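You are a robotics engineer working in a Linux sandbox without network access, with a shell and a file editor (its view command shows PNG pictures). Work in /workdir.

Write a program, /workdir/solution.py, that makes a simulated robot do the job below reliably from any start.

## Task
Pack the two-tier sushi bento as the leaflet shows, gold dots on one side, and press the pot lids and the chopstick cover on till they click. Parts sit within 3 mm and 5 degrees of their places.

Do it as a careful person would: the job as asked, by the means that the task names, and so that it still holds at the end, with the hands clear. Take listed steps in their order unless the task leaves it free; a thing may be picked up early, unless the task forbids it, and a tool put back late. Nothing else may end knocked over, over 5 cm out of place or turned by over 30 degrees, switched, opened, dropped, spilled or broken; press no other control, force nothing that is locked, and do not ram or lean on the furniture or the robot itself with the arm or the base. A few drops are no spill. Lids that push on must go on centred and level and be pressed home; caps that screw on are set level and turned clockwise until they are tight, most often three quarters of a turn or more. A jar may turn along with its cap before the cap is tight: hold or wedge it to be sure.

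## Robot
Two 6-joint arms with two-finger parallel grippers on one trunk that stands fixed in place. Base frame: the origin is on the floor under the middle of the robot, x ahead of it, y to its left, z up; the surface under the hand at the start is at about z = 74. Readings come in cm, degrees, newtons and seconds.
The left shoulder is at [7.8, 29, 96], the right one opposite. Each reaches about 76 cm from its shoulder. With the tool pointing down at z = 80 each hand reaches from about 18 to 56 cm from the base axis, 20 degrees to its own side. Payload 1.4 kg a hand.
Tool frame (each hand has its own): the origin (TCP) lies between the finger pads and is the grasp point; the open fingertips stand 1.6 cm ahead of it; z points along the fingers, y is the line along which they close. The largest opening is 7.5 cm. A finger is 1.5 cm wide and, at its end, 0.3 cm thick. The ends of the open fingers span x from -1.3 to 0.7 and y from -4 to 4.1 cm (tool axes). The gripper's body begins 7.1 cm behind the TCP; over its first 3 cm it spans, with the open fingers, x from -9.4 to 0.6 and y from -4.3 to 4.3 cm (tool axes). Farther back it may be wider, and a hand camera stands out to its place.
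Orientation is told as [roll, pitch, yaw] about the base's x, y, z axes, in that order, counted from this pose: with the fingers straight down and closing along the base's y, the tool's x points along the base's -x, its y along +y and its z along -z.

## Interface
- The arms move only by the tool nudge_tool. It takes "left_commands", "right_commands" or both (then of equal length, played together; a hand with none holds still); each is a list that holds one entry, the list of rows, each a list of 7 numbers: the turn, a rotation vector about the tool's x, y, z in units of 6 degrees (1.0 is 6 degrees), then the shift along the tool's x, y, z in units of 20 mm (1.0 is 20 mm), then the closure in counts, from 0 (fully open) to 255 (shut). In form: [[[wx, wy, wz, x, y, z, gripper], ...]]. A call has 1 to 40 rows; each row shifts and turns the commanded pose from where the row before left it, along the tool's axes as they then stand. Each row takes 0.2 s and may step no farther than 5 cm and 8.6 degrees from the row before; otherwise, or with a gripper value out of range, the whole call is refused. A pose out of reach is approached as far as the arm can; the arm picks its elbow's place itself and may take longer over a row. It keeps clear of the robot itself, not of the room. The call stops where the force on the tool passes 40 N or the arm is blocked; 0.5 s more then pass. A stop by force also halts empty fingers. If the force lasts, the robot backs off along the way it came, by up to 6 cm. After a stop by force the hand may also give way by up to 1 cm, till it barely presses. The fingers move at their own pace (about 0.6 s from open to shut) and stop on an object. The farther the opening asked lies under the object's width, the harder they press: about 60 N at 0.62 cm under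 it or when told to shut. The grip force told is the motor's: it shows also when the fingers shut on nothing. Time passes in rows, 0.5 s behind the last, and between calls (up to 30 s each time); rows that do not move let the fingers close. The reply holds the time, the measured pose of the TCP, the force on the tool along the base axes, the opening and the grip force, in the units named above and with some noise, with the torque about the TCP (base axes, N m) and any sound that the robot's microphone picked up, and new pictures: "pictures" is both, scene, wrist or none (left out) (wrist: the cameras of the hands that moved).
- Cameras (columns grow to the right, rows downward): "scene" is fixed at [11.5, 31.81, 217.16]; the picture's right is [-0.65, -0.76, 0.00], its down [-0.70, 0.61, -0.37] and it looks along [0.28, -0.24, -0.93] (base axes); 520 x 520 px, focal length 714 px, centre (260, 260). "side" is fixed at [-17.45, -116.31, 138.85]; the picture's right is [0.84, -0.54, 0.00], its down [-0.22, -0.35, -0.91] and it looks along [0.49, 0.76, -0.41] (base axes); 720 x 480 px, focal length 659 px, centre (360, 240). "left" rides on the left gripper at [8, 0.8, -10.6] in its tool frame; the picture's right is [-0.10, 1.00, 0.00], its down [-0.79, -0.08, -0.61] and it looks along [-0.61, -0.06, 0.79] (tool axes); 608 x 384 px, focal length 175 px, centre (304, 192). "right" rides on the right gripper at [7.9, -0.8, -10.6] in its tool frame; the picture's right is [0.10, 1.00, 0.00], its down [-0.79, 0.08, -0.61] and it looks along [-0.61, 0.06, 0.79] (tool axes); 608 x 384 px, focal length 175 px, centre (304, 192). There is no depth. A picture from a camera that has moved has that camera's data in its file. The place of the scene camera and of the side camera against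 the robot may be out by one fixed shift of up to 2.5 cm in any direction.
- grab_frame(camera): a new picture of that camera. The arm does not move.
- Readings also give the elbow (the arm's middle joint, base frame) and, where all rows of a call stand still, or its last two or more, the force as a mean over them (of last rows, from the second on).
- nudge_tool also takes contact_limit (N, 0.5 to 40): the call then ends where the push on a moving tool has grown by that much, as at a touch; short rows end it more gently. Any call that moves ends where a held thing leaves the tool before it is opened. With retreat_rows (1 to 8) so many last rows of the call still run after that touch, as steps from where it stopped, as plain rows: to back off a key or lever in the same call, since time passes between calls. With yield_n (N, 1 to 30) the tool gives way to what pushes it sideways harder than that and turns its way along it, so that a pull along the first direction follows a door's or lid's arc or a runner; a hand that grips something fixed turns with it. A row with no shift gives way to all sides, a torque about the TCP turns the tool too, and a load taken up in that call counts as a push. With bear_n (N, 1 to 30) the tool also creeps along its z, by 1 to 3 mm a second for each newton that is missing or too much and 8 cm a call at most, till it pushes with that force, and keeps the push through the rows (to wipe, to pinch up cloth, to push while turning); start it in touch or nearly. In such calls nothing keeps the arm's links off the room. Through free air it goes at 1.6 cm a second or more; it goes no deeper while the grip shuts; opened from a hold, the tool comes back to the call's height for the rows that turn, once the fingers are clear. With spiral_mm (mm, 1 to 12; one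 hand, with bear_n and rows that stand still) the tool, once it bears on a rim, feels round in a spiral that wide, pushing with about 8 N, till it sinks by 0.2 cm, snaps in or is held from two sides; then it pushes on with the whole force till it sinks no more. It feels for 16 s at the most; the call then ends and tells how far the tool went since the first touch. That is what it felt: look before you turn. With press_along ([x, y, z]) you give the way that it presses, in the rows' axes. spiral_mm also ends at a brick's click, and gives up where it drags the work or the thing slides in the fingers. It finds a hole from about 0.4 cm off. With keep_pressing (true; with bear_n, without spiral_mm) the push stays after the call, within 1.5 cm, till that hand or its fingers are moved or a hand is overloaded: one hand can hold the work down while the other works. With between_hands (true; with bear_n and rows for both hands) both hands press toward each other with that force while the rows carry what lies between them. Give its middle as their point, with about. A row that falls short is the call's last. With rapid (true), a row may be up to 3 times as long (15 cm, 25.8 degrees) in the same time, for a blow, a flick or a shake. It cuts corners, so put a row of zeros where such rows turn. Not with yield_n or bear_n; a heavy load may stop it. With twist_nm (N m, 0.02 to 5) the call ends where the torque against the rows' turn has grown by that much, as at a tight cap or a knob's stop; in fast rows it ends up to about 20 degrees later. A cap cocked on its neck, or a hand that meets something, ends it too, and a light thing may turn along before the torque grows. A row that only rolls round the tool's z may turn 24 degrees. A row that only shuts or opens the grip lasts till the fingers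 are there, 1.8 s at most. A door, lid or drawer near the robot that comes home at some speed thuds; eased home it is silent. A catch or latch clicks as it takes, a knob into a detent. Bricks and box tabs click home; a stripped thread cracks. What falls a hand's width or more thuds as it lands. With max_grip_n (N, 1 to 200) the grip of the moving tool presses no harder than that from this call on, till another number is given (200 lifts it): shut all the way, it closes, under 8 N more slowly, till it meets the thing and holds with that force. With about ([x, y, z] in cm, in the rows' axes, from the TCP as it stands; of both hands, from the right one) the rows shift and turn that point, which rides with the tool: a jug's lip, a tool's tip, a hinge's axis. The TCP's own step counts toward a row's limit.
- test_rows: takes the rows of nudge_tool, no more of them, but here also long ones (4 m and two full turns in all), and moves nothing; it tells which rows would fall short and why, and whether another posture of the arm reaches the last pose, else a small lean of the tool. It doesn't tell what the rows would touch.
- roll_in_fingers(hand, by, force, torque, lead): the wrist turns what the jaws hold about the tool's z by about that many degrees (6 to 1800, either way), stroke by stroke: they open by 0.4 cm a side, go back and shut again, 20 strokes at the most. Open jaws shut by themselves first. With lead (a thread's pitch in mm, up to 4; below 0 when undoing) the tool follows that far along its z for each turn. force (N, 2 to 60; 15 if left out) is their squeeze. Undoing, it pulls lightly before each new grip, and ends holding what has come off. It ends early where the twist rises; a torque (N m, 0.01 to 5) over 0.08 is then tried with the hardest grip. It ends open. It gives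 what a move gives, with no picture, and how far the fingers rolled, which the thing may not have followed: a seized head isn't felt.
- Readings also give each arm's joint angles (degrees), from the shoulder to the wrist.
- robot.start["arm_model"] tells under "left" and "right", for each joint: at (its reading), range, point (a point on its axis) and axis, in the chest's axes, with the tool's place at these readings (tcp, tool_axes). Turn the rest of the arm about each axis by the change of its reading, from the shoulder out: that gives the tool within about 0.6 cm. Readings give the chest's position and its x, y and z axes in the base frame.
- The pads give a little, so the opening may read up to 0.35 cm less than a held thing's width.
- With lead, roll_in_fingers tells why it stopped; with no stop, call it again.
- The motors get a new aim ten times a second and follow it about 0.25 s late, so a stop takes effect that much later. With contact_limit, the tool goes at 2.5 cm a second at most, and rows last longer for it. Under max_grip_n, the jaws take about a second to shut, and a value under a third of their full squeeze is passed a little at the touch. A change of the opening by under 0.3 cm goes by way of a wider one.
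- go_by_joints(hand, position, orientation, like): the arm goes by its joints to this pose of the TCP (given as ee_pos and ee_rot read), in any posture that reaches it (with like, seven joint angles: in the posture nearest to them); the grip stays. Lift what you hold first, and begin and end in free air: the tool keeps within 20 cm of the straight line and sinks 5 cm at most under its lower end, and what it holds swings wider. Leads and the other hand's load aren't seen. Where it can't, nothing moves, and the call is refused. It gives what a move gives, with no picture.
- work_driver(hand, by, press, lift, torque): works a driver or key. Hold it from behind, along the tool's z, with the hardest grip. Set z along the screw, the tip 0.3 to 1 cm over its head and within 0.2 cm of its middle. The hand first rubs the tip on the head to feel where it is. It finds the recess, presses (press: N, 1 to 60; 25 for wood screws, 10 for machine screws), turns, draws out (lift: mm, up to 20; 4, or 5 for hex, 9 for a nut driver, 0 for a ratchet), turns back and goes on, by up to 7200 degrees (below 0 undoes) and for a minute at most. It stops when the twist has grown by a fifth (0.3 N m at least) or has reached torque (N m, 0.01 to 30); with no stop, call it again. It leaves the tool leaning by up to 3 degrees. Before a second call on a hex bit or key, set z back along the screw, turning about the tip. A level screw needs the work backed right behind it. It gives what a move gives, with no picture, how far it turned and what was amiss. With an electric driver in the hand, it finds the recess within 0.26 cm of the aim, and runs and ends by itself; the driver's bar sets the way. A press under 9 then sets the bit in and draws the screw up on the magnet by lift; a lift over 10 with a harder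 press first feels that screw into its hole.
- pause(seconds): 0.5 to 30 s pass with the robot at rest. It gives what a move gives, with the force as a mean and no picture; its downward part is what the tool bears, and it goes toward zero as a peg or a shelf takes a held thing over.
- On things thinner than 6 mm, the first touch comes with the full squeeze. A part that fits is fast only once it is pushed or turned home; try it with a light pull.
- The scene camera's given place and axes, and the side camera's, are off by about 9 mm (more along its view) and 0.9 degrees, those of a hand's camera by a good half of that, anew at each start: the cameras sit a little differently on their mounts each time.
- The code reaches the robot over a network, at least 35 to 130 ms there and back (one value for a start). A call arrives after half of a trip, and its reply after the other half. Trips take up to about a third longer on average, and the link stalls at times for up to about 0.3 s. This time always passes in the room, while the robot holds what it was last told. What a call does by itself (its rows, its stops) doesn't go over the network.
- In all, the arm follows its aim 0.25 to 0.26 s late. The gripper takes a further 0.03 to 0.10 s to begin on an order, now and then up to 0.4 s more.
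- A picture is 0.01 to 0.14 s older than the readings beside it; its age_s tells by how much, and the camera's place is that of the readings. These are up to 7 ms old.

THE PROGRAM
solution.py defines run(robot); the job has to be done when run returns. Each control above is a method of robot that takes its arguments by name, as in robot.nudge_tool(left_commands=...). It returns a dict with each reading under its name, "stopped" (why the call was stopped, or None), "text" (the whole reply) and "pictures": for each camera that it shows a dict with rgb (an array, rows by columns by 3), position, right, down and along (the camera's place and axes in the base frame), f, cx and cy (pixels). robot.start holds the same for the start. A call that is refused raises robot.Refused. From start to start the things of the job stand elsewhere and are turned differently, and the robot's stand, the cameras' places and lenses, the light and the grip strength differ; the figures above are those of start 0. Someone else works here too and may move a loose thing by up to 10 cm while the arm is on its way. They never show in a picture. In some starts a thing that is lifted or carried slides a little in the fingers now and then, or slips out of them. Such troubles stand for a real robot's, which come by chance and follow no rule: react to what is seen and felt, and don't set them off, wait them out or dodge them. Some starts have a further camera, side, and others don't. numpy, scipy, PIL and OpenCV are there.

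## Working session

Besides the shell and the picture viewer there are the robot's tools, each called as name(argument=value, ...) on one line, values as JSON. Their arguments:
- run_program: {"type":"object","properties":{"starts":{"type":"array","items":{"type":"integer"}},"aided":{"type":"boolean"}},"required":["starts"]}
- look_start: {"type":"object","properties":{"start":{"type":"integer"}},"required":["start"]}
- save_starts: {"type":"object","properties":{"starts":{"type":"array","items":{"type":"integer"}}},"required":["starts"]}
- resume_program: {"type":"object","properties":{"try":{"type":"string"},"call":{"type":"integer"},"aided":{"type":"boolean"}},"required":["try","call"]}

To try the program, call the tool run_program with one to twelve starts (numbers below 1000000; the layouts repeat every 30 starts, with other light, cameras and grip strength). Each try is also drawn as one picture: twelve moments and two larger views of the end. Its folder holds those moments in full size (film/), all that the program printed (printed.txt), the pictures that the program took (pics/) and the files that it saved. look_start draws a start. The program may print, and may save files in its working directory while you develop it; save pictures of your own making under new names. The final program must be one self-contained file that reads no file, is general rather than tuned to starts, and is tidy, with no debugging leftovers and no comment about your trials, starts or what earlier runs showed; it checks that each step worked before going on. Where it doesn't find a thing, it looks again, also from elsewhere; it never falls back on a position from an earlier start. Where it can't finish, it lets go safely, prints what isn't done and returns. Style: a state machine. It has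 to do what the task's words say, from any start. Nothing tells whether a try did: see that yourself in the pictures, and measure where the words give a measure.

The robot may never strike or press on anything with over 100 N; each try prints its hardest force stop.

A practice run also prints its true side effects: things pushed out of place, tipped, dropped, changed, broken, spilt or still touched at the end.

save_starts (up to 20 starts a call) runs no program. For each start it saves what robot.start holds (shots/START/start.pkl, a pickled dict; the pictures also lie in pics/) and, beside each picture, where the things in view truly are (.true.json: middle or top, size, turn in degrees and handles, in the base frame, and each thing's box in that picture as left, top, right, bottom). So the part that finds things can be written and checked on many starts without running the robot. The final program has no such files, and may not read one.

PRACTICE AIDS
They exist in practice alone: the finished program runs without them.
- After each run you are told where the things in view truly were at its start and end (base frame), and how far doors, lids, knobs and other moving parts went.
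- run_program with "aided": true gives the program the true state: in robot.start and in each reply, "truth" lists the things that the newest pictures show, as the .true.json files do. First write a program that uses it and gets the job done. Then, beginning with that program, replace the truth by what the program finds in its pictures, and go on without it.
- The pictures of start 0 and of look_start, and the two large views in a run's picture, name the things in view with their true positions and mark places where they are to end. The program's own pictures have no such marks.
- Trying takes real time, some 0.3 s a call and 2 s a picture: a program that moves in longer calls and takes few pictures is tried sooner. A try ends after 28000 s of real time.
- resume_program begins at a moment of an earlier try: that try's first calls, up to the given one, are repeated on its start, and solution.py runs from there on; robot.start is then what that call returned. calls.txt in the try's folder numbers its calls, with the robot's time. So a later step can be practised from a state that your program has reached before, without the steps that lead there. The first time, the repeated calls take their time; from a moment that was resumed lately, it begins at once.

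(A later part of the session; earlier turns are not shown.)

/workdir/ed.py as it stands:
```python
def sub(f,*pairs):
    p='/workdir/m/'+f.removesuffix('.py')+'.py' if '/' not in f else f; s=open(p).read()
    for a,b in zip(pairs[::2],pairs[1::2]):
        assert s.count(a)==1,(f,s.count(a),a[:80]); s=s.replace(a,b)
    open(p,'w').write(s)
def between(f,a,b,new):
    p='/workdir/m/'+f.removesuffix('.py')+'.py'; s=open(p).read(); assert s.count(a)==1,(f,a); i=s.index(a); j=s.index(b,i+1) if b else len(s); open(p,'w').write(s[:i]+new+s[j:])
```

```bash
cd /workdir && ls && wc -l m/*.py && cat e1.py
```

```text
acc.py
bak
build.py
cal.py
ck.py
col1.py
col2.py
crop.py
dev.py
e1.py
e2.py
e3.py
ed.py
f1.txt
f2.txt
far.py
feas.py
feas2.py
fing.py
fit0.py
fit1.py
fit2.py
hand1.py
hyst.py
jm.py
jm2.py
jm3.py
kin0.py
kin1.py
kin2.py
kin3.py
ld.py
leaf.py
leaf2.py
leaf3.py
leaf4.py
leaf5.py
leaf6.py
leaf7.py
leaf8.py
lg.py
lib.py
m
meas0.py
meas1.py
meas1b.py
meas2.py
meas3.py
meas4.py
meas5.py
meas6.py
one.py
pics
prof.py
q1.py
q2.py
q3.py
q4.py
q5.py
q6.py
q7.py
rep.py
rp.py
rr.py
runs
sc1.py
shots
solution.py
src
st.py
start0
stiff.py
sv.py
t1.py
tl.py
util.py
v
x_cam.py
x_dither.py
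x_drag.py
x_last.py
x_short.py
x_skip.py
   243 m/a_geometry.py
   233 m/b_parts.py
   289 m/c_vision.py
   256 m/d_world.py
   199 m/e_arm.py
   156 m/f_sight.py
   397 m/g_space.py
   470 m/h_task.py
  2243 total
from ed import *
# parts
sub('b_parts', '''    is. A rough one only serves to bring the part nearer; with no width, the shut fingers drag it by its top."""''', '''    is. A rough one only serves to bring the part nearer."""''')
between('b_parts', 'def drags(height', 'class Kind:', '')
sub('b_parts', '''squeeze is the grip force for it."""''', '''squeeze is the grip force for it. The fingertips
    can drag it by the spots on its top; for a small part, their x counts away from the arm."""''',
 'squeeze=15, mark=None, drags=()):', 'squeeze=15, mark=None, spots=()):',
 '''        self.grasps, self.drags = (sorted(ways, key=lambda grasp: grasp.cost) for ways in (grasps, drags))
        self.squeeze, self.mark = squeeze, mark''', '''        self.grasps, self.squeeze, self.mark, self.spots = sorted(grasps, key=lambda grasp: grasp.cost), squeeze, mark, spots''',
 "plain(RED, plan, (0, 1.8)), grasps, 25)", "plain(RED, plan, (0, 1.8)), grasps, 25,\n                spots=[(x, y, 1.8) for y in (0, -1.3, 1.3) for x in (-7.8, 7.8)])",
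 "drags=drags(2.6, (1.3, 0.9, 0.5))", "spots=[(x, 0, 2.6) for x in (1.1, 0.6)]",
 "drags=drags(3.0, (1.5, 0.8))", "spots=[(x, 0, 3.0) for x in (1.6, 0.8)]",
 "outlines, patches, grasps, 8)\n\n\ndef chopstick", "outlines, patches, grasps, 8,\n                spots=[(0.3, 0, 2.6)])\n\n\ndef chopstick",
 "drags=drags(2.2, (2.2,))", "spots=[(2.2, 0, 2.2)]",
 "pinches(3.9, [0], [(0, 0, 1.3)]), 25)", "pinches(3.9, [0], [(0, 0, 1.3)]), 25, spots=[(x, 0, 1.1) for x in (0.6, -0.3)])")
# arm
between('e_arm', '    def push(self', '    def open(self', '''    def loaded(self, pose, point, force):
        """The aim at which the tool, reading this pose, pushes with a force at one of its points."""
        angles = backward(self.foot, pose)
        torques = forward(self.foot, angles)[1].T @ np.r_[force, np.cross(place(pose, point[None])[0], force)]
        return forward(self.foot, angles + self.sag + torques / JOINT_STIFFNESS)[0]

    def push(self, point, force, travel):
        """Pushes straight down at a point of the tool, harder and harder, till something clicks, the force
        is reached or the tool has gone that far; then eases off."""
        clicks, start = self.clicks, self.pose()
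        for load in np.arange(4, force + 1, 3):
            aim = self.loaded(self.tool.reading, point, -load * UP)
            self.move([self.aim @ pose_of(step_of(inverse(self.aim) @ aim) / 2), aim])
            log('    push', load, (self.pose() - start)[:3, 3], self.reply[self.side + '_force'], self.reply[self.side + '_moment'], self.clicks)  #D
            if self.clicks > clicks or miss(self.pose(), start)[1] < -travel or miss(self.pose(), start)[0] > 0.8:
                break
        self.ease()

    def stroke(self, pose, force=5.0):
        """Draws the fingertips to a pose, as they press on something."""
        start, end = self.tool.reading, self.tool.reading_for(pose)
        step, way = step_of(inverse(start) @ end), (end - start)[:3, 3]
        self.move([self.loaded(start @ pose_of(step * share), FINGERTIP * UP, force * (0.25 * way / norm(way) * (share > 0) - UP))
                   for share in np.linspace(0, 1, 2 + int(norm(way) / 0.4))])

''')
# space
sub('g_space', "self.scene, self.recent, self.mistakes, self.spots = None", "self.scene, self.recent, self.mistakes, self.bad_spots = None",
 "for spot in self.spots:", "for spot in self.bad_spots:")
between('g_space', '    def free_spots(self', '        room, clear = ', '''    def bare_table(self, part):
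        """Two maps, with two cells to the cm: of where the table is bare but for this part, and of the area that the parts span."""
        xs, ys = (np.arange(a, b, 0.5, np.float32) for a, b in zip(*WHOLE_TABLE))
        bare = ground_map([self.scene], ('table', 'sheen'), [TABLE], xs, ys)[0]
        bare = (cv2.medianBlur(bare, 3) > 0.5).astype(np.uint8)
        plans = []
        for other in self.model.parts:
            plans.append(((place(other.world(), other.kind.body.corners)[:, :2] - WHOLE_TABLE[0]) * 2).astype(np.int32))
            cv2.fillConvexPoly(bare, cv2.convexHull(plans[-1]), int(other is part))
        return bare, cv2.fillConvexPoly(np.zeros_like(bare), cv2.convexHull(np.vstack(plans)), 1)

    def free_spots(self, part, seat):
        """Poses on bare table in which a part can be set down on its way to a seat, if possible
        with bare table behind them for a low hand, and away from the spots that have given trouble."""
        self.look_from_above()
        bare, inside = self.bare_table(part)
''')
sub('g_space', "grid = np.stack(np.meshgrid(xs, ys), -1)", "grid = WHOLE_TABLE[0] + np.stack(np.indices(bare.shape)[::-1], -1) / 2")
between('g_space', '    def drag_pose(self', None, '''    def fingertips_fit(self, arm, part, tool):
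        gaps, above = self.gaps(hand_body(0), tool, 0.7, (part,))
        return np.isfinite(strain(arm.tool.angles_for(tool))) and min(gaps.min(), above) > 0.5

    def drag_pose(self, arm, part, point):
        """The tool's pose with its shut fingers at this point on top of a part, if there is one."""
        angles = np.array(list(product((0, -20, 20, -40, 40), range(20, 77, 4), (0, -45, 45, -90, 90))))
        heading, pitch, spin = angles.T
        tools = (upright(*point, arm.bearing(point)) @ turn('z', heading) @ turn('y', -pitch) @ turn('z', spin)
                 @ DOWN @ shift(z=-FINGERTIP))
        joints = arm.tool.angles_for(shift(z=1.5) @ tools)
        costs = strain(joints) + (np.maximum(70 - joints[:, 2], 0) / 20) ** 2 + pitch / 40
        return next((tools[k] for k in np.argsort(costs) if costs[k] < np.inf and self.fingertips_fit(arm, part, tools[k])), None)

    def drag_way(self, arm, part, tool, axes, limit):
        """The cost of the best way, in steps along these axes, on which the tool can drag a part to where
        it is easy to grasp, and the tool's poses on it."""
        start, bare = part.world(), self.bare_table(part)[0].astype(np.float32)
        tips = (tool @ shift(z=FINGERTIP))[:3, 3]
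        queue, seen, best = [(0.0, (0, 0), [])], set(), (limit, None)
        while queue and queue[0][0] < best[0]:
            cost, cell, tools = heappop(queue)
            way = axes @ cell
            pose = shift(*way) @ start
            at = upright(*tips + way, arm.bearing(tips + way) - arm.bearing(tips)) @ shift(*-tips) @ tool
            if cell in seen:
                continue
            seen.add(cell)
            if tools:
                if self.gaps(part.kind.hull, pose, 0.6, (part,))[0].min() < 0.5 or not self.fingertips_fit(arm, part, at):
                    continue
                grasping = self.best_grasp(arm, part, pose, pose, False, best[0] - cost)[0]
                best = (cost + grasping, tools + [at]) if cost + grasping < best[0] else best
            for step in NEIGHBOURS:
                rim = place(shift(*axes @ step) @ pose, part.kind.body.corners)[:, :2]
                cluttered = 1 - sample(bare, (rim[None] - WHOLE_TABLE[0]) * 2).mean()
                heappush(queue, (cost + norm(axes @ step) * (0.2 + cluttered) + 1e-6 * len(queue), tuple(cell + step), tools + [at]))
        return best

    def drag_plan(self, arm, part):
        """The tool's poses for dragging a part that is hard to grasp where it lies."""
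        pose, best = part.world(), (25.0, None)
        frame = upright(*pose[:3, 3], yaw_of(pose) if part.kind.large else arm.bearing(pose[:3, 3]))
        for point in place(frame, np.reshape(part.kind.spots, (-1, 3))):
            tool = self.drag_pose(arm, part, point + 0.3 * UP)
            if tool is not None:
                cost, tools = self.drag_way(arm, part, tool, frame[:3, :2] * (2.0 if part.kind.large else 1.25), best[0])
                best = (cost - 1.5, tools) if tools else best
        if best[1] is None:
            raise Trouble(f'the {part} is out of reach')
        return best[1]
''')
sub('g_space', "SWEEP = [", "NEIGHBOURS = np.array([step for step in product((-1, 0, 1), repeat=2) if any(step)])\nSWEEP = [")
# task
between('h_task', '    def draw_nearer(self', '    def approach(self', '''    def draw_nearer(self):
        """Drags a part to where it is easy to grasp, with the shut fingers on its top."""
        space, part = self.space, self.part
        arm, start = space.nearest_arm(part.world()[:3, 3]), part.world()
        tools = space.drag_plan(arm, part)
        log('drag', len(tools), arm.tool.angles_for(tools[0]), (tools[0] - start)[:3, 3], (tools[-1] - tools[0])[:3, 3])  #D
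        space.lift(arm)
        arm.shut(20)
        space.travel(arm, space.hover(arm, tools[0]))
        for height in (1.5, -1.0):
            if space.look(arm, part)[0] is False or miss(part.world(), start)[0] > 2:
                raise Trouble(f'the {part} is not where it was')
            tool = shift(*(part.world() - start)[:3, 3]) @ tools[0]
            arm.settle(shift(z=miss(arm.pose(), tool)[1]) @ tool, 0.2, 0.5)
            arm.descend(tool, height, 0.4)
        if abs(miss(arm.pose(), tool)[1]) > 0.8:
            raise Trouble(f'the fingers do not come down on the {part}')
        offset, lag = shift(*(arm.pose() - tools[0])[:3, 3]), 0
        for tool in tools[1:]:
            before, expected = arm.pose(), part.world()
            arm.stroke(offset @ tool)
            expected = part.pose = shift(*(arm.pose() - before)[:2, 3]) @ expected
            self.model.loosen(part, spread(0.3, 0, 0, 2))
            seen = space.look(arm, part)[0]
            lag += miss(part.world(), expected)[0]
            log('  dragged', (arm.pose() - tool)[:3, 3], (part.world() - expected)[:3, 3], arm.reply[arm.side + '_force'])  #D
            if seen is False or lag > part.kind.radius / 3 + 0.4:
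                break
        arm.ease()
        arm.rise(2.5)
        if not space.confirm(part) or miss(part.world(), start)[0] < 0.6:
            raise Trouble(f'the {part} does not come nearer')
        return State.PLAN

''')
sub('h_task', "space.spots.append(", "space.bad_spots.append(",
 "        if self.move.grasp is None:\n", "        if self.move.grasp is None:\n",
 '''        again = len(self.troubles[self.index]) % 3 == 0 and self.part.kind is not DIVIDER
        if arm and arm.held and (self.part.kind.large or again or not self.move.host):''',
 '''        again = len(self.troubles[self.index]) % 3 == 0 and self.step.kind is not DIVIDER
        if arm and arm.held and (self.step.kind.large or again or not self.move.host):''',
 '''        dark = space.add(BLACK_TIER, min(space.candidates(LID, [space.scene], 2), key=lambda hit: abs(hit.y)))
        space.calibrate(space.right, dark, (BLACK_TIER, LID))
''', '''        first = min(space.candidates(LID, [space.scene], 2), key=lambda hit: abs(hit.y))
        dark = space.add(BLACK_TIER, first)
        space.calibrate(space.right, dark, (BLACK_TIER, LID))
        space.look_from_above()
        if miss_from_above: pass
''')
```

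```bash
cd /workdir && cat m/a_geometry.py m/b_parts.py
```

```text
"""Packs the two-tier sushi bento as the leaflet shows.

The program keeps a model of the table: every part has a pose with an uncertainty, and so have the
arms' joint errors and the cameras' mounts. Each picture corrects that model through the outlines of
the parts. A state machine takes the leaflet's steps in order; for each one it looks, plans a grasp,
carries the part, aligns it by sight, sets it in and checks the result.

Lengths are in cm and angles in degrees, but for rotation vectors, which are in radians.
"""
import copy
import math
from collections import namedtuple
from enum import Enum, auto
from functools import lru_cache
from itertools import product

import cv2
import numpy as np
from scipy.spatial import ConvexHull
from scipy.spatial.transform import Rotation

TABLE = 74.0
DEG = math.pi / 180
UP = np.array([0.0, 0.0, 1.0])


# ---------------------------------------------------------------------------------------- poses

def shift(x=0.0, y=0.0, z=0.0):
    pose = np.eye(4)
    pose[:3, 3] = x, y, z
    return pose


def turn(axis, degrees):
    """The pose that turns about 'x', 'y' or 'z'; an array of angles gives an array of poses."""
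    angle = np.radians(degrees)
    i, j = {'x': (1, 2), 'y': (2, 0), 'z': (0, 1)}[axis]
    pose = np.tile(np.eye(4), np.shape(angle) + (1, 1))
    pose[..., i, i] = pose[..., j, j] = np.cos(angle)
    pose[..., j, i] = np.sin(angle)
    pose[..., i, j] = -np.sin(angle)
    return pose


def upright(x, y, z, yaw=0.0):
    return shift(x, y, z) @ turn('z', yaw)


def pose_of(step):
    """The pose of a step: a shift followed by a rotation vector."""
    pose = shift(*step[:3])
    pose[:3, :3] = cv2.Rodrigues(np.array(step[3:], float))[0]
    return pose


def step_of(pose):
    return np.r_[pose[:3, 3], Rotation.from_matrix(pose[:3, :3]).as_rotvec()]


def inverse(pose):
    result = np.zeros_like(pose)
    result[..., :3, :3] = np.swapaxes(pose[..., :3, :3], -1, -2)
    result[..., :3, 3:] = -result[..., :3, :3] @ pose[..., :3, 3:]
    result[..., 3, 3] = 1
    return result


def place(pose, points):
    """Points given in the pose's frame, in the frame that the pose is given in."""
    return points @ np.swapaxes(pose[..., :3, :3], -1, -2) + pose[..., None, :3, 3]


def adjoint(pose):
    """Carries a small step from the pose's own axes to the outer ones."""
    result = np.zeros((6, 6))
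    result[:3, :3] = result[3:, 3:] = pose[:3, :3]
    result[:3, 3:] = np.cross(pose[:3, 3], pose[:3, :3].T).T
    return result


def yaw_of(pose):
    return math.degrees(math.atan2(pose[1, 0] - pose[0, 1], pose[0, 0] + pose[1, 1]))


def lean_of(pose):
    return math.degrees(math.acos(np.clip(pose[2, 2], -1, 1)))


def wrap(angle, period=360):
    return (angle + period / 2) % period - period / 2


def norm(vectors):
    return np.linalg.norm(vectors, axis=-1)


def spread(along, up, lean, yaw):
    """Standard deviations of a pose: sideways, upward, in lean and in yaw."""
    return np.array([along, along, up, lean * DEG, lean * DEG, yaw * DEG])


# ----------------------------------------------------------------------------------- kinematics

DOWN = turn('y', 180)
SHOULDER_OUT, SHOULDER_HEIGHT = 2.0, 96.0
UPPER_ARM, FOREARM, WRIST = 26.4, 25.224, 7.39
HAND = np.array([4.4, 0.0, 16.64])
JOINT_LOW, JOINT_HIGH = np.array([-110, -60, 9, -72, -86, -117]), np.array([110, 116, 150, 100.5, 86, 117])
JOINT_SPARE = np.array([0, 2, 4, 2, 5, 5])
JOINT_STIFFNESS = np.array([140, 140, 140, 25, 17, 17])  # N cm for each degree
JOINT_FRICTION = np.array([0, 0.4, 0.2, 0.25, 0.15, 0.1])  # degrees by which a moving joint trails


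def forward(foot, q):
    """The tool's pose at joint angles q, and the step that a turn of each joint gives."""
    links = [(shift(*foot, SHOULDER_HEIGHT), 'z', q[0]), (shift(SHOULDER_OUT), 'y', q[1]),
             (shift(z=UPPER_ARM), 'y', q[2]), (shift(z=FOREARM), 'y', q[3]),
             (shift(z=WRIST) @ DOWN, 'x', q[4]), (np.eye(4), 'z', q[5])]
    pose, twists = np.eye(4), []
    for link, axis, angle in links:
        pose = pose @ link @ turn(axis, angle)
        direction = pose[:3, 'xyz'.index(axis)]
        twists.append(np.r_[np.cross(pose[:3, 3], direction), direction])
    return pose @ DOWN @ shift(*HAND), np.array(twists).T


def backward(foot, pose):
    """The joint angles for a pose of the tool, or for an array of poses; out of reach, the arm points toward it."""
    wrist = pose[..., :3, 3] - pose[..., :3, :3] @ HAND
    dx, dy = wrist[..., 0] - foot[0], wrist[..., 1] - foot[1]
    azimuth = np.degrees(np.arctan2(dy, dx))
    local = turn('z', -azimuth) @ pose
    tilt = np.degrees(np.arctan2(local[..., 0, 2], -local[..., 2, 2]))
    side = np.degrees(np.arcsin(np.clip(local[..., 1, 2], -1, 1)))
    rest = turn('x', -side) @ turn('y', tilt) @ local @ DOWN
    spin = np.degrees(np.arctan2(rest[..., 1, 0], rest[..., 0, 0]))
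    out = np.hypot(dx, dy) - SHOULDER_OUT - WRIST * np.sin(tilt * DEG)
    up = wrist[..., 2] - SHOULDER_HEIGHT + WRIST * np.cos(tilt * DEG)
    bend = (out ** 2 + up ** 2 - UPPER_ARM ** 2 - FOREARM ** 2) / (2 * UPPER_ARM * FOREARM)
    elbow = np.arccos(np.clip(bend, -1, math.cos(JOINT_LOW[2] * DEG)))
    shoulder = np.arctan2(out, up) - np.arctan2(FOREARM * np.sin(elbow), UPPER_ARM + FOREARM * np.cos(elbow))
    return np.stack([azimuth, shoulder / DEG, elbow / DEG, 180 - tilt - (shoulder + elbow) / DEG, side, spin], -1)


def within_range(q):
    return np.clip(q, JOINT_LOW + JOINT_SPARE * [0, 0.5, 0, 0.5, 0.5, 0.5], JOINT_HIGH - JOINT_SPARE / 2)


def strain(q):
    """How awkward joint angles are: infinite near their limits."""
    cost = (np.maximum(50 - q[..., 2], 0) / 30) ** 2 + (q[..., 4] / 45) ** 2 + (q[..., 5] / 110) ** 4
    return np.where(((q > JOINT_LOW + JOINT_SPARE) & (q < JOINT_HIGH - JOINT_SPARE)).all(-1), cost, np.inf)


# --------------------------------------------------------------------------------------- solids

class Solid:
    """The convex hull of some points."""

    def __init__(self, points):
        hull = ConvexHull(points)
        self.points = hull.points[hull.vertices]
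        self.centre = self.points.mean(0)
        self.planes = np.unique(hull.equations.round(5) + 0.0, axis=0)
        edges = [(np.delete(corners, k), face, other)
                 for face, corners in enumerate(hull.simplices) for k, other in enumerate(hull.neighbors[face])
                 if face < other and hull.equations[face, :3] @ hull.equations[other, :3] < 0.99999]
        self.edges = np.array([hull.points[ends] for ends, _, _ in edges])
        self.sides = np.array([hull.equations[[face, other]] for _, face, other in edges])

    def silhouette(self, eye):
        facing = self.sides[..., :3] @ eye + self.sides[..., 3] > 0
        return self.edges[facing[:, 0] != facing[:, 1]]

    def hides(self, eye, points, margin):
        """Which of the points it covers, seen from the eye."""
        start = self.planes[:, :3] @ eye + self.planes[:, 3] - margin
        slope = (points - eye) @ self.planes[:, :3].T
        crossing = -start / np.where(np.abs(slope) < 1e-9, 1e-9, slope)
        enter = np.where(slope < 0, crossing, 0).max(1)
        return enter < np.where(slope < 0, 1, crossing).min(1).clip(max=1)


class Body:
    """Several solids as one, with points along their edges."""

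    def __init__(self, solids):
        edges = np.vstack([solid.edges for solid in solids])
        points = np.vstack([np.linspace(a, b, 2 + int(norm(b - a) / 0.4)) for a, b in edges])
        self.points = points[np.unique((points / 0.15).round(), axis=0, return_index=True)[1]]
        self.corners = np.vstack([solid.points for solid in solids])
        self.planes = np.vstack([solid.planes for solid in solids])
        self.starts = np.cumsum([0] + [len(solid.planes) for solid in solids[:-1]])
        self.low, self.high = self.corners.min(0), self.corners.max(0)

    def distance(self, points, reach):
        """The distance of the nearest point, up to reach; below zero inside."""
        near = points[((points > self.low - reach) & (points < self.high + reach)).all(1)]
        if not len(near):
            return reach
        sides = near @ self.planes[:, :3].T + self.planes[:, 3]
        return min(reach, np.maximum.reduceat(sides, self.starts, axis=1).min())

    def gap(self, other, relative, reach):
        """The gap, up to reach, to another body that has this pose in the body's frame."""
        corners = place(relative, other.corners)
        if (corners.min(0) > self.high + reach).any() or (corners.max(0) < self.low - reach).any():
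            return reach
        return min(self.distance(place(relative, other.points), reach),
                   other.distance(place(inverse(relative), self.points), reach))


def rectangle(length, width, x=0.0, y=0.0):
    return np.array([[-1, -1], [1, -1], [1, 1], [-1, 1]]) * [length / 2, width / 2] + [x, y]


def circle(radius, x=0.0, y=0.0, corners=24):
    angle = np.arange(corners) * 2 * math.pi / corners
    return np.c_[np.cos(angle), np.sin(angle)] * radius * (1 + 3.3 / corners ** 2) + [x, y]


def rounded(polygon, radius, corners=16):
    """A convex polygon grown by a radius."""
    points = (np.asarray(polygon)[:, None] + circle(radius, corners=corners)).reshape(-1, 2)
    return points[ConvexHull(points).vertices]


def layers(*levels):
    """The solid through outlines at several heights."""
    return Solid(np.vstack([np.c_[outline, np.full(len(outline), z)] for outline, z in levels]))


def prism(outline, bottom, top):
    return layers((outline, bottom), (outline, top))


def box(xs, ys, zs):
    return Solid(np.array([[x, y, z] for x in xs for y in ys for z in zs], float))


def moved(solid, pose):
    return Solid(place(pose, solid.points))


# ---------------------------------------------------------------------------------------- parts

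# An outline is a solid whose silhouette shows these colours inside, between two heights; a picture's
# edges may lie off it by about so many pixels. With facing, it shows to that side only.
Outline = namedtuple('Outline', 'solid colours low high bias facing', defaults=(-99, 99, 0.2, None))
# A patch is a piece of a part's ground plan, less a hole, that shows these colours at these
# heights (or, if not wanted, does not).
Patch = namedtuple('Patch', 'colours heights area hole wanted', defaults=(None, True))
# A mark is some points that show these colours, unless the part is turned round; they face this way.
Mark = namedtuple('Mark', 'colours points facing')

WIDEST, FINGERTIP = 7.5, 1.6
# The hand's pitch, and how far it leans aside to keep clear of something as it takes a part.
SLANTS = [(pitch, 0) for pitch in (15, 5, 25, -5, 33, 40, 46, 50, -15, -25, -35)] + [(5, -7), (5, 7), (5, -12), (5, 12)]


class Grasp(namedtuple('Grasp', 'pose width cost rough lean', defaults=(False, 0))):
    """The tool's pose in the frame of the held part, the part's width there and how unwelcome the grasp
    is. A rough one only serves to bring the part nearer; with no width, the shut fingers drag it by its top."""

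    def reaching(self):
        """The grasp as it is before the fingers shut and right the part."""
        return self._replace(pose=self.pose @ turn('x', self.lean))

    def basis(self, part):
        """The pose of a part that the grasp goes by: a rough one takes a leaning part as if it stood level."""
        pose, half = part.world(), part.kind.height / 2
        return upright(*(pose @ shift(z=half))[:3, 3], yaw_of(pose)) @ shift(z=-half) if self.rough else pose


def pinches(width, headings, points, cost=0.0):
    """The grasps with the fingertips 1 cm past one of the points, the first of which is the best. The
    hand's heading is across the line along which it closes."""
    return [Grasp(upright(*point, heading) @ turn('y', -pitch) @ DOWN @ shift(z=1 - FINGERTIP), width,
                  cost + 0.08 * math.dist(point, points[0]) ** 2 + ((pitch - 12) / 28) ** 2 + abs(lean), False, lean)
            for point in points for heading in headings for pitch, lean in SLANTS]


def stretch(width, tips, pitch, cost, spin=0, swivel=0):
    """A rough grasp with the hand held low and its fingertips at this point, for the end of the arm's reach."""
    pose = shift(*tips) @ turn('y', -pitch) @ turn('z', spin) @ turn('y', swivel) @ DOWN @ shift(z=-FINGERTIP)
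    return Grasp(pose, width, cost, True)


def round_grasps(width, height):
    far = [(0.5, 1.15, 52, 3), (0.4, 1.6, 55, 4)]
    return pinches(width, [0], [(0, 0, height)]) + [stretch(width, (x, 0, z), pitch, cost) for x, z, pitch, cost in far]


def drags(height, spots):
    """The ways to lay the fingertips on a part, so far beyond its middle; the first spot is the best."""
    return [stretch(0, (x, 0, height + 0.25), pitch, spots[0] - x + pitch / 10, spin)
            for x in spots for pitch in range(52, 77, 4) for spin in (-90, 90)]


class Kind:
    """What a part looks like and how it is held. Its origin is the middle of its underside; period is
    the turn that leaves it as it was, 0 for a round part; squeeze is the grip force for it."""

    def __init__(self, name, period, blocks, outlines, patches, grasps=(), squeeze=15, mark=None, drags=()):
        self.name, self.period, self.blocks, self.outlines, self.patches = name, period, blocks, outlines, patches
        self.grasps, self.drags = (sorted(ways, key=lambda grasp: grasp.cost) for ways in (grasps, drags))
        self.squeeze, self.mark = squeeze, mark
        self.body = Body(blocks)
        self.hull = Body([Solid(self.body.corners)])
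        self.plan = self.body.corners[ConvexHull(self.body.corners[:, :2]).vertices, :2]
        self.radius, self.height = norm(self.plan).max(), self.body.high[2]
        self.large = self.radius > 9 and np.ptp(self.plan[:, 1]) > 3
        self.turns = turn('z', np.arange(0, 360, period or 15))


def nearest_turn(period, seat, pose):
    """The seat, turned by whole periods to be as near as may be to the pose."""
    angle = yaw_of(inverse(seat) @ pose)
    return seat @ turn('z', angle - wrap(angle, period) if period else angle)


BLACK, RED, WOOD = ('black', 'glare'), ('red', 'pink'), ('table', 'bamboo', 'rice')
RICE, WRAP = ('rice', 'cream', 'bamboo', 'white'), ('cream', 'rice', 'bamboo', 'carrot', 'avocado')
TIER_PLAN = rounded(rectangle(19.8, 13.3), 0.1, 8)
WALL, FLOOR, FOOT, TIER_HEIGHT = 0.25, 0.4, 0.6, 4.2
SLOT_X, CELL_X, ROW_Y = 3.25, 6.5, 2.8
PLATE_TOP, CRADLE_BED, CRADLE_Y = 1.0, 1.65, 1.15


def plain(colours, plan, heights):
    """The patches of a part of one colour."""
    return [Patch(colours, heights, plan), Patch(colours, heights, rounded(plan, 1.2), rounded(plan, 0.2), False)]


def tier_kind(name, colours, base, slots):
    top, middle = base + TIER_HEIGHT, base + TIER_HEIGHT / 2 + 0.05
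    blocks = [prism(rectangle(20, WALL, y=side * (6.75 - WALL / 2)), base, top) for side in (-1, 1)]
    blocks += [prism(rectangle(WALL, 13.5, x=side * (10 - WALL / 2)), base, top) for side in (-1, 1)]
    blocks.append(prism(rectangle(19.3, 12.8), 0, base + FLOOR))
    blocks += [prism(rectangle(0.9, 0.6, x, y), base, base + 3.2) for x in slots for y in (-6.25, 6.25)]
    side = shift(0, -6.75, middle) @ turn('x', 90)
    outlines = [Outline(prism(rounded(rectangle(19.7, 13.2), 0.1, 8), base, top - 0.08), colours, top - 0.15),
                Outline(moved(prism(circle(0.87), 0, 0.06), side), ('gold',), facing=side[:3, 2])]
    if colours is RED:
        outlines.append(Outline(prism(rounded(rectangle(19.5, 13.0), 0.15, 8), base, top), RED, high=base + 0.1, bias=1.0))
    grasps = []
    for sign in (-1, 1):
        grasps += pinches(WALL, (0, 180), [(x, sign * 6.62, top - 1) for x in (0, -2, 2, -5, 5, -7, 7)])
        grasps += pinches(WALL, (90, 270), [(sign * 9.87, y, top - 1) for y in (0, -2, 2, -4, 4)], 0.5)
    dot = Mark(('gold',), place(side, np.c_[circle(0.4, corners=8), np.zeros(8)]), side[:3, 2])
    return Kind(name, 360, blocks, outlines, plain(colours, TIER_PLAN, (base, top)), grasps, 45, dot)


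def lid_kind():
    plate = prism(TIER_PLAN, FOOT, PLATE_TOP)
    blocks = [plate, prism(rectangle(19.3, 12.8), 0, FOOT)]
    for side in (-1, 1):
        blocks.append(prism(rectangle(0.3, 4.0, x=side * 8.9), PLATE_TOP, 2.5))
        blocks += [prism(rectangle(1.4, width, side * 6.0, y), PLATE_TOP, 2.5)
                   for y, width in ((-1.85, 0.3), (0, 1.2), (1.85, 0.3))]
    grasps = pinches(4.0, [180], [(6.0, 0, 2.2)]) + pinches(0.3, (90, 270), [(8.9, 0, 2.2)], 0.5)
    return Kind('lid', 180, blocks, [Outline(plate, BLACK, PLATE_TOP - 0.1)], plain(BLACK, TIER_PLAN, (PLATE_TOP,)),
                grasps, 45)


def cover_kind():
    plan = rectangle(19, 4.7)
    body = prism(plan, 0, 1.8)
    grasps = pinches(4.7, [0], [(x, 0, 1.5) for x in (0, -2, 2, -4, 4, -6, 6)])
    outlines = [Outline(body, RED, 1.7), Outline(body, RED, high=0.1, bias=0.7)]
    return Kind('chopstick cover', 180, [body], outlines, plain(RED, plan, (0, 1.8)), grasps, 25)


def divider_kind():
    plan = rectangle(12.5, 0.3)
    body = prism(plan, 0, 3.1)
    patches = [Patch(('green',), (1.3, 2.7), plan)]
    grasps = pinches(0.3, [0], [(x, 0, 2.4) for x in (0, -2, 2, -4, 4)])
    return Kind('divider', 180, [body], [Outline(body, ('green',))], patches, grasps, 45)


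def maki_kind(filling):
    outlines = [Outline(prism(circle(1.7), 2.64, 2.65), RICE), Outline(prism(circle(1.8), 0, 2.6), ('nori',), high=2.4)]
    patches = [Patch((filling,), (2.6,), circle(0.45)), Patch(RICE, (2.6,), circle(1.5), circle(0.95))]
    return Kind(filling + ' maki', 0, [prism(circle(1.8, corners=12), 0, 2.6)], outlines, patches,
                round_grasps(3.6, 1.8), 8, drags=drags(2.6, (1.3, 0.9, 0.5)))


def roll_kind():
    section = circle(1, corners=16) * [1.68, 1.48]
    levels = [(section * scale, side * y) for side in (-1, 1) for y, scale in ((4.2, 1), (4.5, 0.8))]
    body = moved(layers(*levels), shift(z=1.5) @ turn('x', 90))
    grasps = pinches(3.4, [90], [(0, y, 1.6) for y in (0, -1.5, 1.5, -3, 3)])
    for pitch, past, cost in ((20, 0.7, 2), (33, 0.4, 3), (44, 0.12, 5), (53, -0.1, 8)):
        grasps += [stretch(3.3, (past * math.sin(pitch * DEG), y, 1.5 - past * math.cos(pitch * DEG)), pitch,
                           cost + abs(y) / 2 + abs(swivel) / 30, spin, swivel)
                   for y in (0, -2, 2) for spin in (-90, 90) for swivel in (0, -15, 15)]
    return Kind('rice paper roll', 180, [body], [Outline(body, WRAP)], plain(WRAP, rectangle(3.0, 8.6), (1.8,)),
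                grasps, 8, drags=drags(3.0, (1.5, 0.8)))


def ball_kind():
    corners = [[-1.6, -1.5], [1.6, -1.5], [0, 1.5]]
    plan, face, band = rounded(corners, 0.9), rounded(corners, 0.65), rectangle(1.8, 2.0, y=-1.4)
    body = layers((face, 0), (plan, 0.3), (plan, 2.3), (face, 2.6))
    outlines = [Outline(body, ('rice', 'cream'), 0.5), Outline(prism(band, 2.6, 2.62), ('nori', 'black'))]
    patches = [Patch(RICE, (2.6,), face, rounded(band, 0.2)), Patch(('nori', 'black'), (2.6,), rectangle(1.4, 1.5, y=-1.3))]
    grasps = pinches(4.8, (0, 180), [(0, 0, 1.8)])
    for side in (-1, 1):
        grasps += pinches(4.65, (side * 62, side * 62 + 180), [(side * 0.35, -0.84, 1.8)], 0.5)
    return Kind('rice ball', 360, [prism(rounded(corners, 0.9, 8), 0, 2.6)], outlines, patches, grasps, 8)


def chopstick_kind():
    plan = np.array([[-8.5, -0.3], [5.6, -0.3], [8.5, -0.13], [8.5, 0.13], [5.6, 0.3], [-8.5, 0.3]])
    grasps = [grasp for z, cost in ((0.95, 0), (1.3, 1.5))
              for grasp in pinches(0.6, (0, 180), [(x, 0, z) for x in (0, -1, 1)], cost)]
    return Kind('chopstick', 360, [prism(plan, 0, 0.6)], [Outline(prism(plan, 0.59, 0.6), WOOD)],
                plain(WOOD, plan, (0.6,)), grasps, 20)


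def pot_kind(name, side, top):
    """The sauce is glossy, so that its colour is sure only from above."""
    plan = circle(1.68)
    outlines = [Outline(prism(plan, 0, 2.2), side, high=2.1), Outline(prism(circle(1.64), 2.18, 2.19), (), bias=0.4)]
    return Kind(name, 0, [prism(circle(1.68, corners=12), 0, 2.2)], outlines, plain(top, plan, (2.2,)),
                round_grasps(3.36, 1.9), drags=drags(2.2, (2.2,)))


def pot_lid_kind():
    plan = circle(1.95)
    return Kind('pot lid', 0, [prism(circle(1.95, corners=12), 0, 1.1)], [Outline(prism(plan, 0, 1.1), ('white',), 0.5)],
                plain(('white',), plan, (1.1,)), pinches(3.9, [0], [(0, 0, 1.3)]), 25)


def leaflet_kind():
    """The leaflet leans back on a prop; only its margins are plain white."""
    def strip(colours, length, width, x, up, wanted=True):
        return Patch(colours, (max(up, 0) * 0.866,), rectangle(length, width, x, up * 0.5 - 7.5), None, wanted)

    body = Solid(np.array([[x, y, z] for x in (-21.3, 21.3) for y, z in ((-7.5, 0), (7.5, 26.5), (9, 0))]))
    patches = [strip(('white',), 41, 0.5, 0, up) for up in (0.8, 29.2)] + [strip(('white',), 41, 1.0, 0, -2.5, False)]
    patches += [strip(('white',), 1.5, 2.0, x, 4, False) for x in (-23, 23)]
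    return Kind('leaflet', 360, [body], [], patches)


BLACK_TIER = tier_kind('black tier', BLACK, 0, (-SLOT_X, SLOT_X))
RED_TIER = tier_kind('red tier', RED, FOOT, (SLOT_X,))
LID, COVER, DIVIDER, CHOPSTICK, LEAFLET = lid_kind(), cover_kind(), divider_kind(), chopstick_kind(), leaflet_kind()
MAKI = {filling: maki_kind(filling) for filling in ('carrot', 'avocado', 'cabbage')}
ROLL, BALL, POT_LID = roll_kind(), ball_kind(), pot_lid_kind()
CHILLI_POT = pot_kind('chilli pot', ('chilli',), RED + ('chilli',))
PEANUT_POT = pot_kind('peanut pot', ('gold',), ('gold',))


# ------------------------------------------------------------------------------------- the hand

# The edges of a finger as its camera sees them, with y counted outward from the gripping face.
FINGER_BACK = np.array([[0.6, 0.26, 1.62], [0.61, 0.75, -1.19], [0.62, 2.2, -4.66]])
FINGER_FACE = np.array([[0.05, 0.02, 1.52], [-0.52, 0.04, 1.52], [-1.75, 0.02, 0.08], [-4.48, 0.21, -2.88]])


@lru_cache(maxsize=None)
def hand_body(opening):
    """The fingers, the gripper, the wrist and the camera, in the tool's frame."""
    sections = [(-0.55, 0.27, 1.6), (-2.9, 0.75, -1.2), (-6.0, 2.2, -4.7), (-8.0, 2.6, -7.0)]
    blocks = []
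    for side in (-1, 1):
        levels = [(rectangle(0.6 - x, thick, (0.6 + x) / 2, side * (opening + thick) / 2), z) for x, thick, z in sections]
        blocks += [layers(*levels[:2]), layers(*levels[1:])]
    half = max(4.3, opening / 2 + 2.6)
    blocks += [box((-9.4, 0.9), (-half, half), (-10.1, -6.9)), prism(circle(3.5, -4.4, corners=6), -17, -10),
               prism(circle(6.5, -4.4, corners=6), -27, -16),
               layers((rectangle(1.6, 4.0, 8.3), -9.9), (rectangle(3.4, 4.0, 8.7), -11.3), (rectangle(11, 4.0, 4.5), -13.6))]
    return Body(blocks)
```

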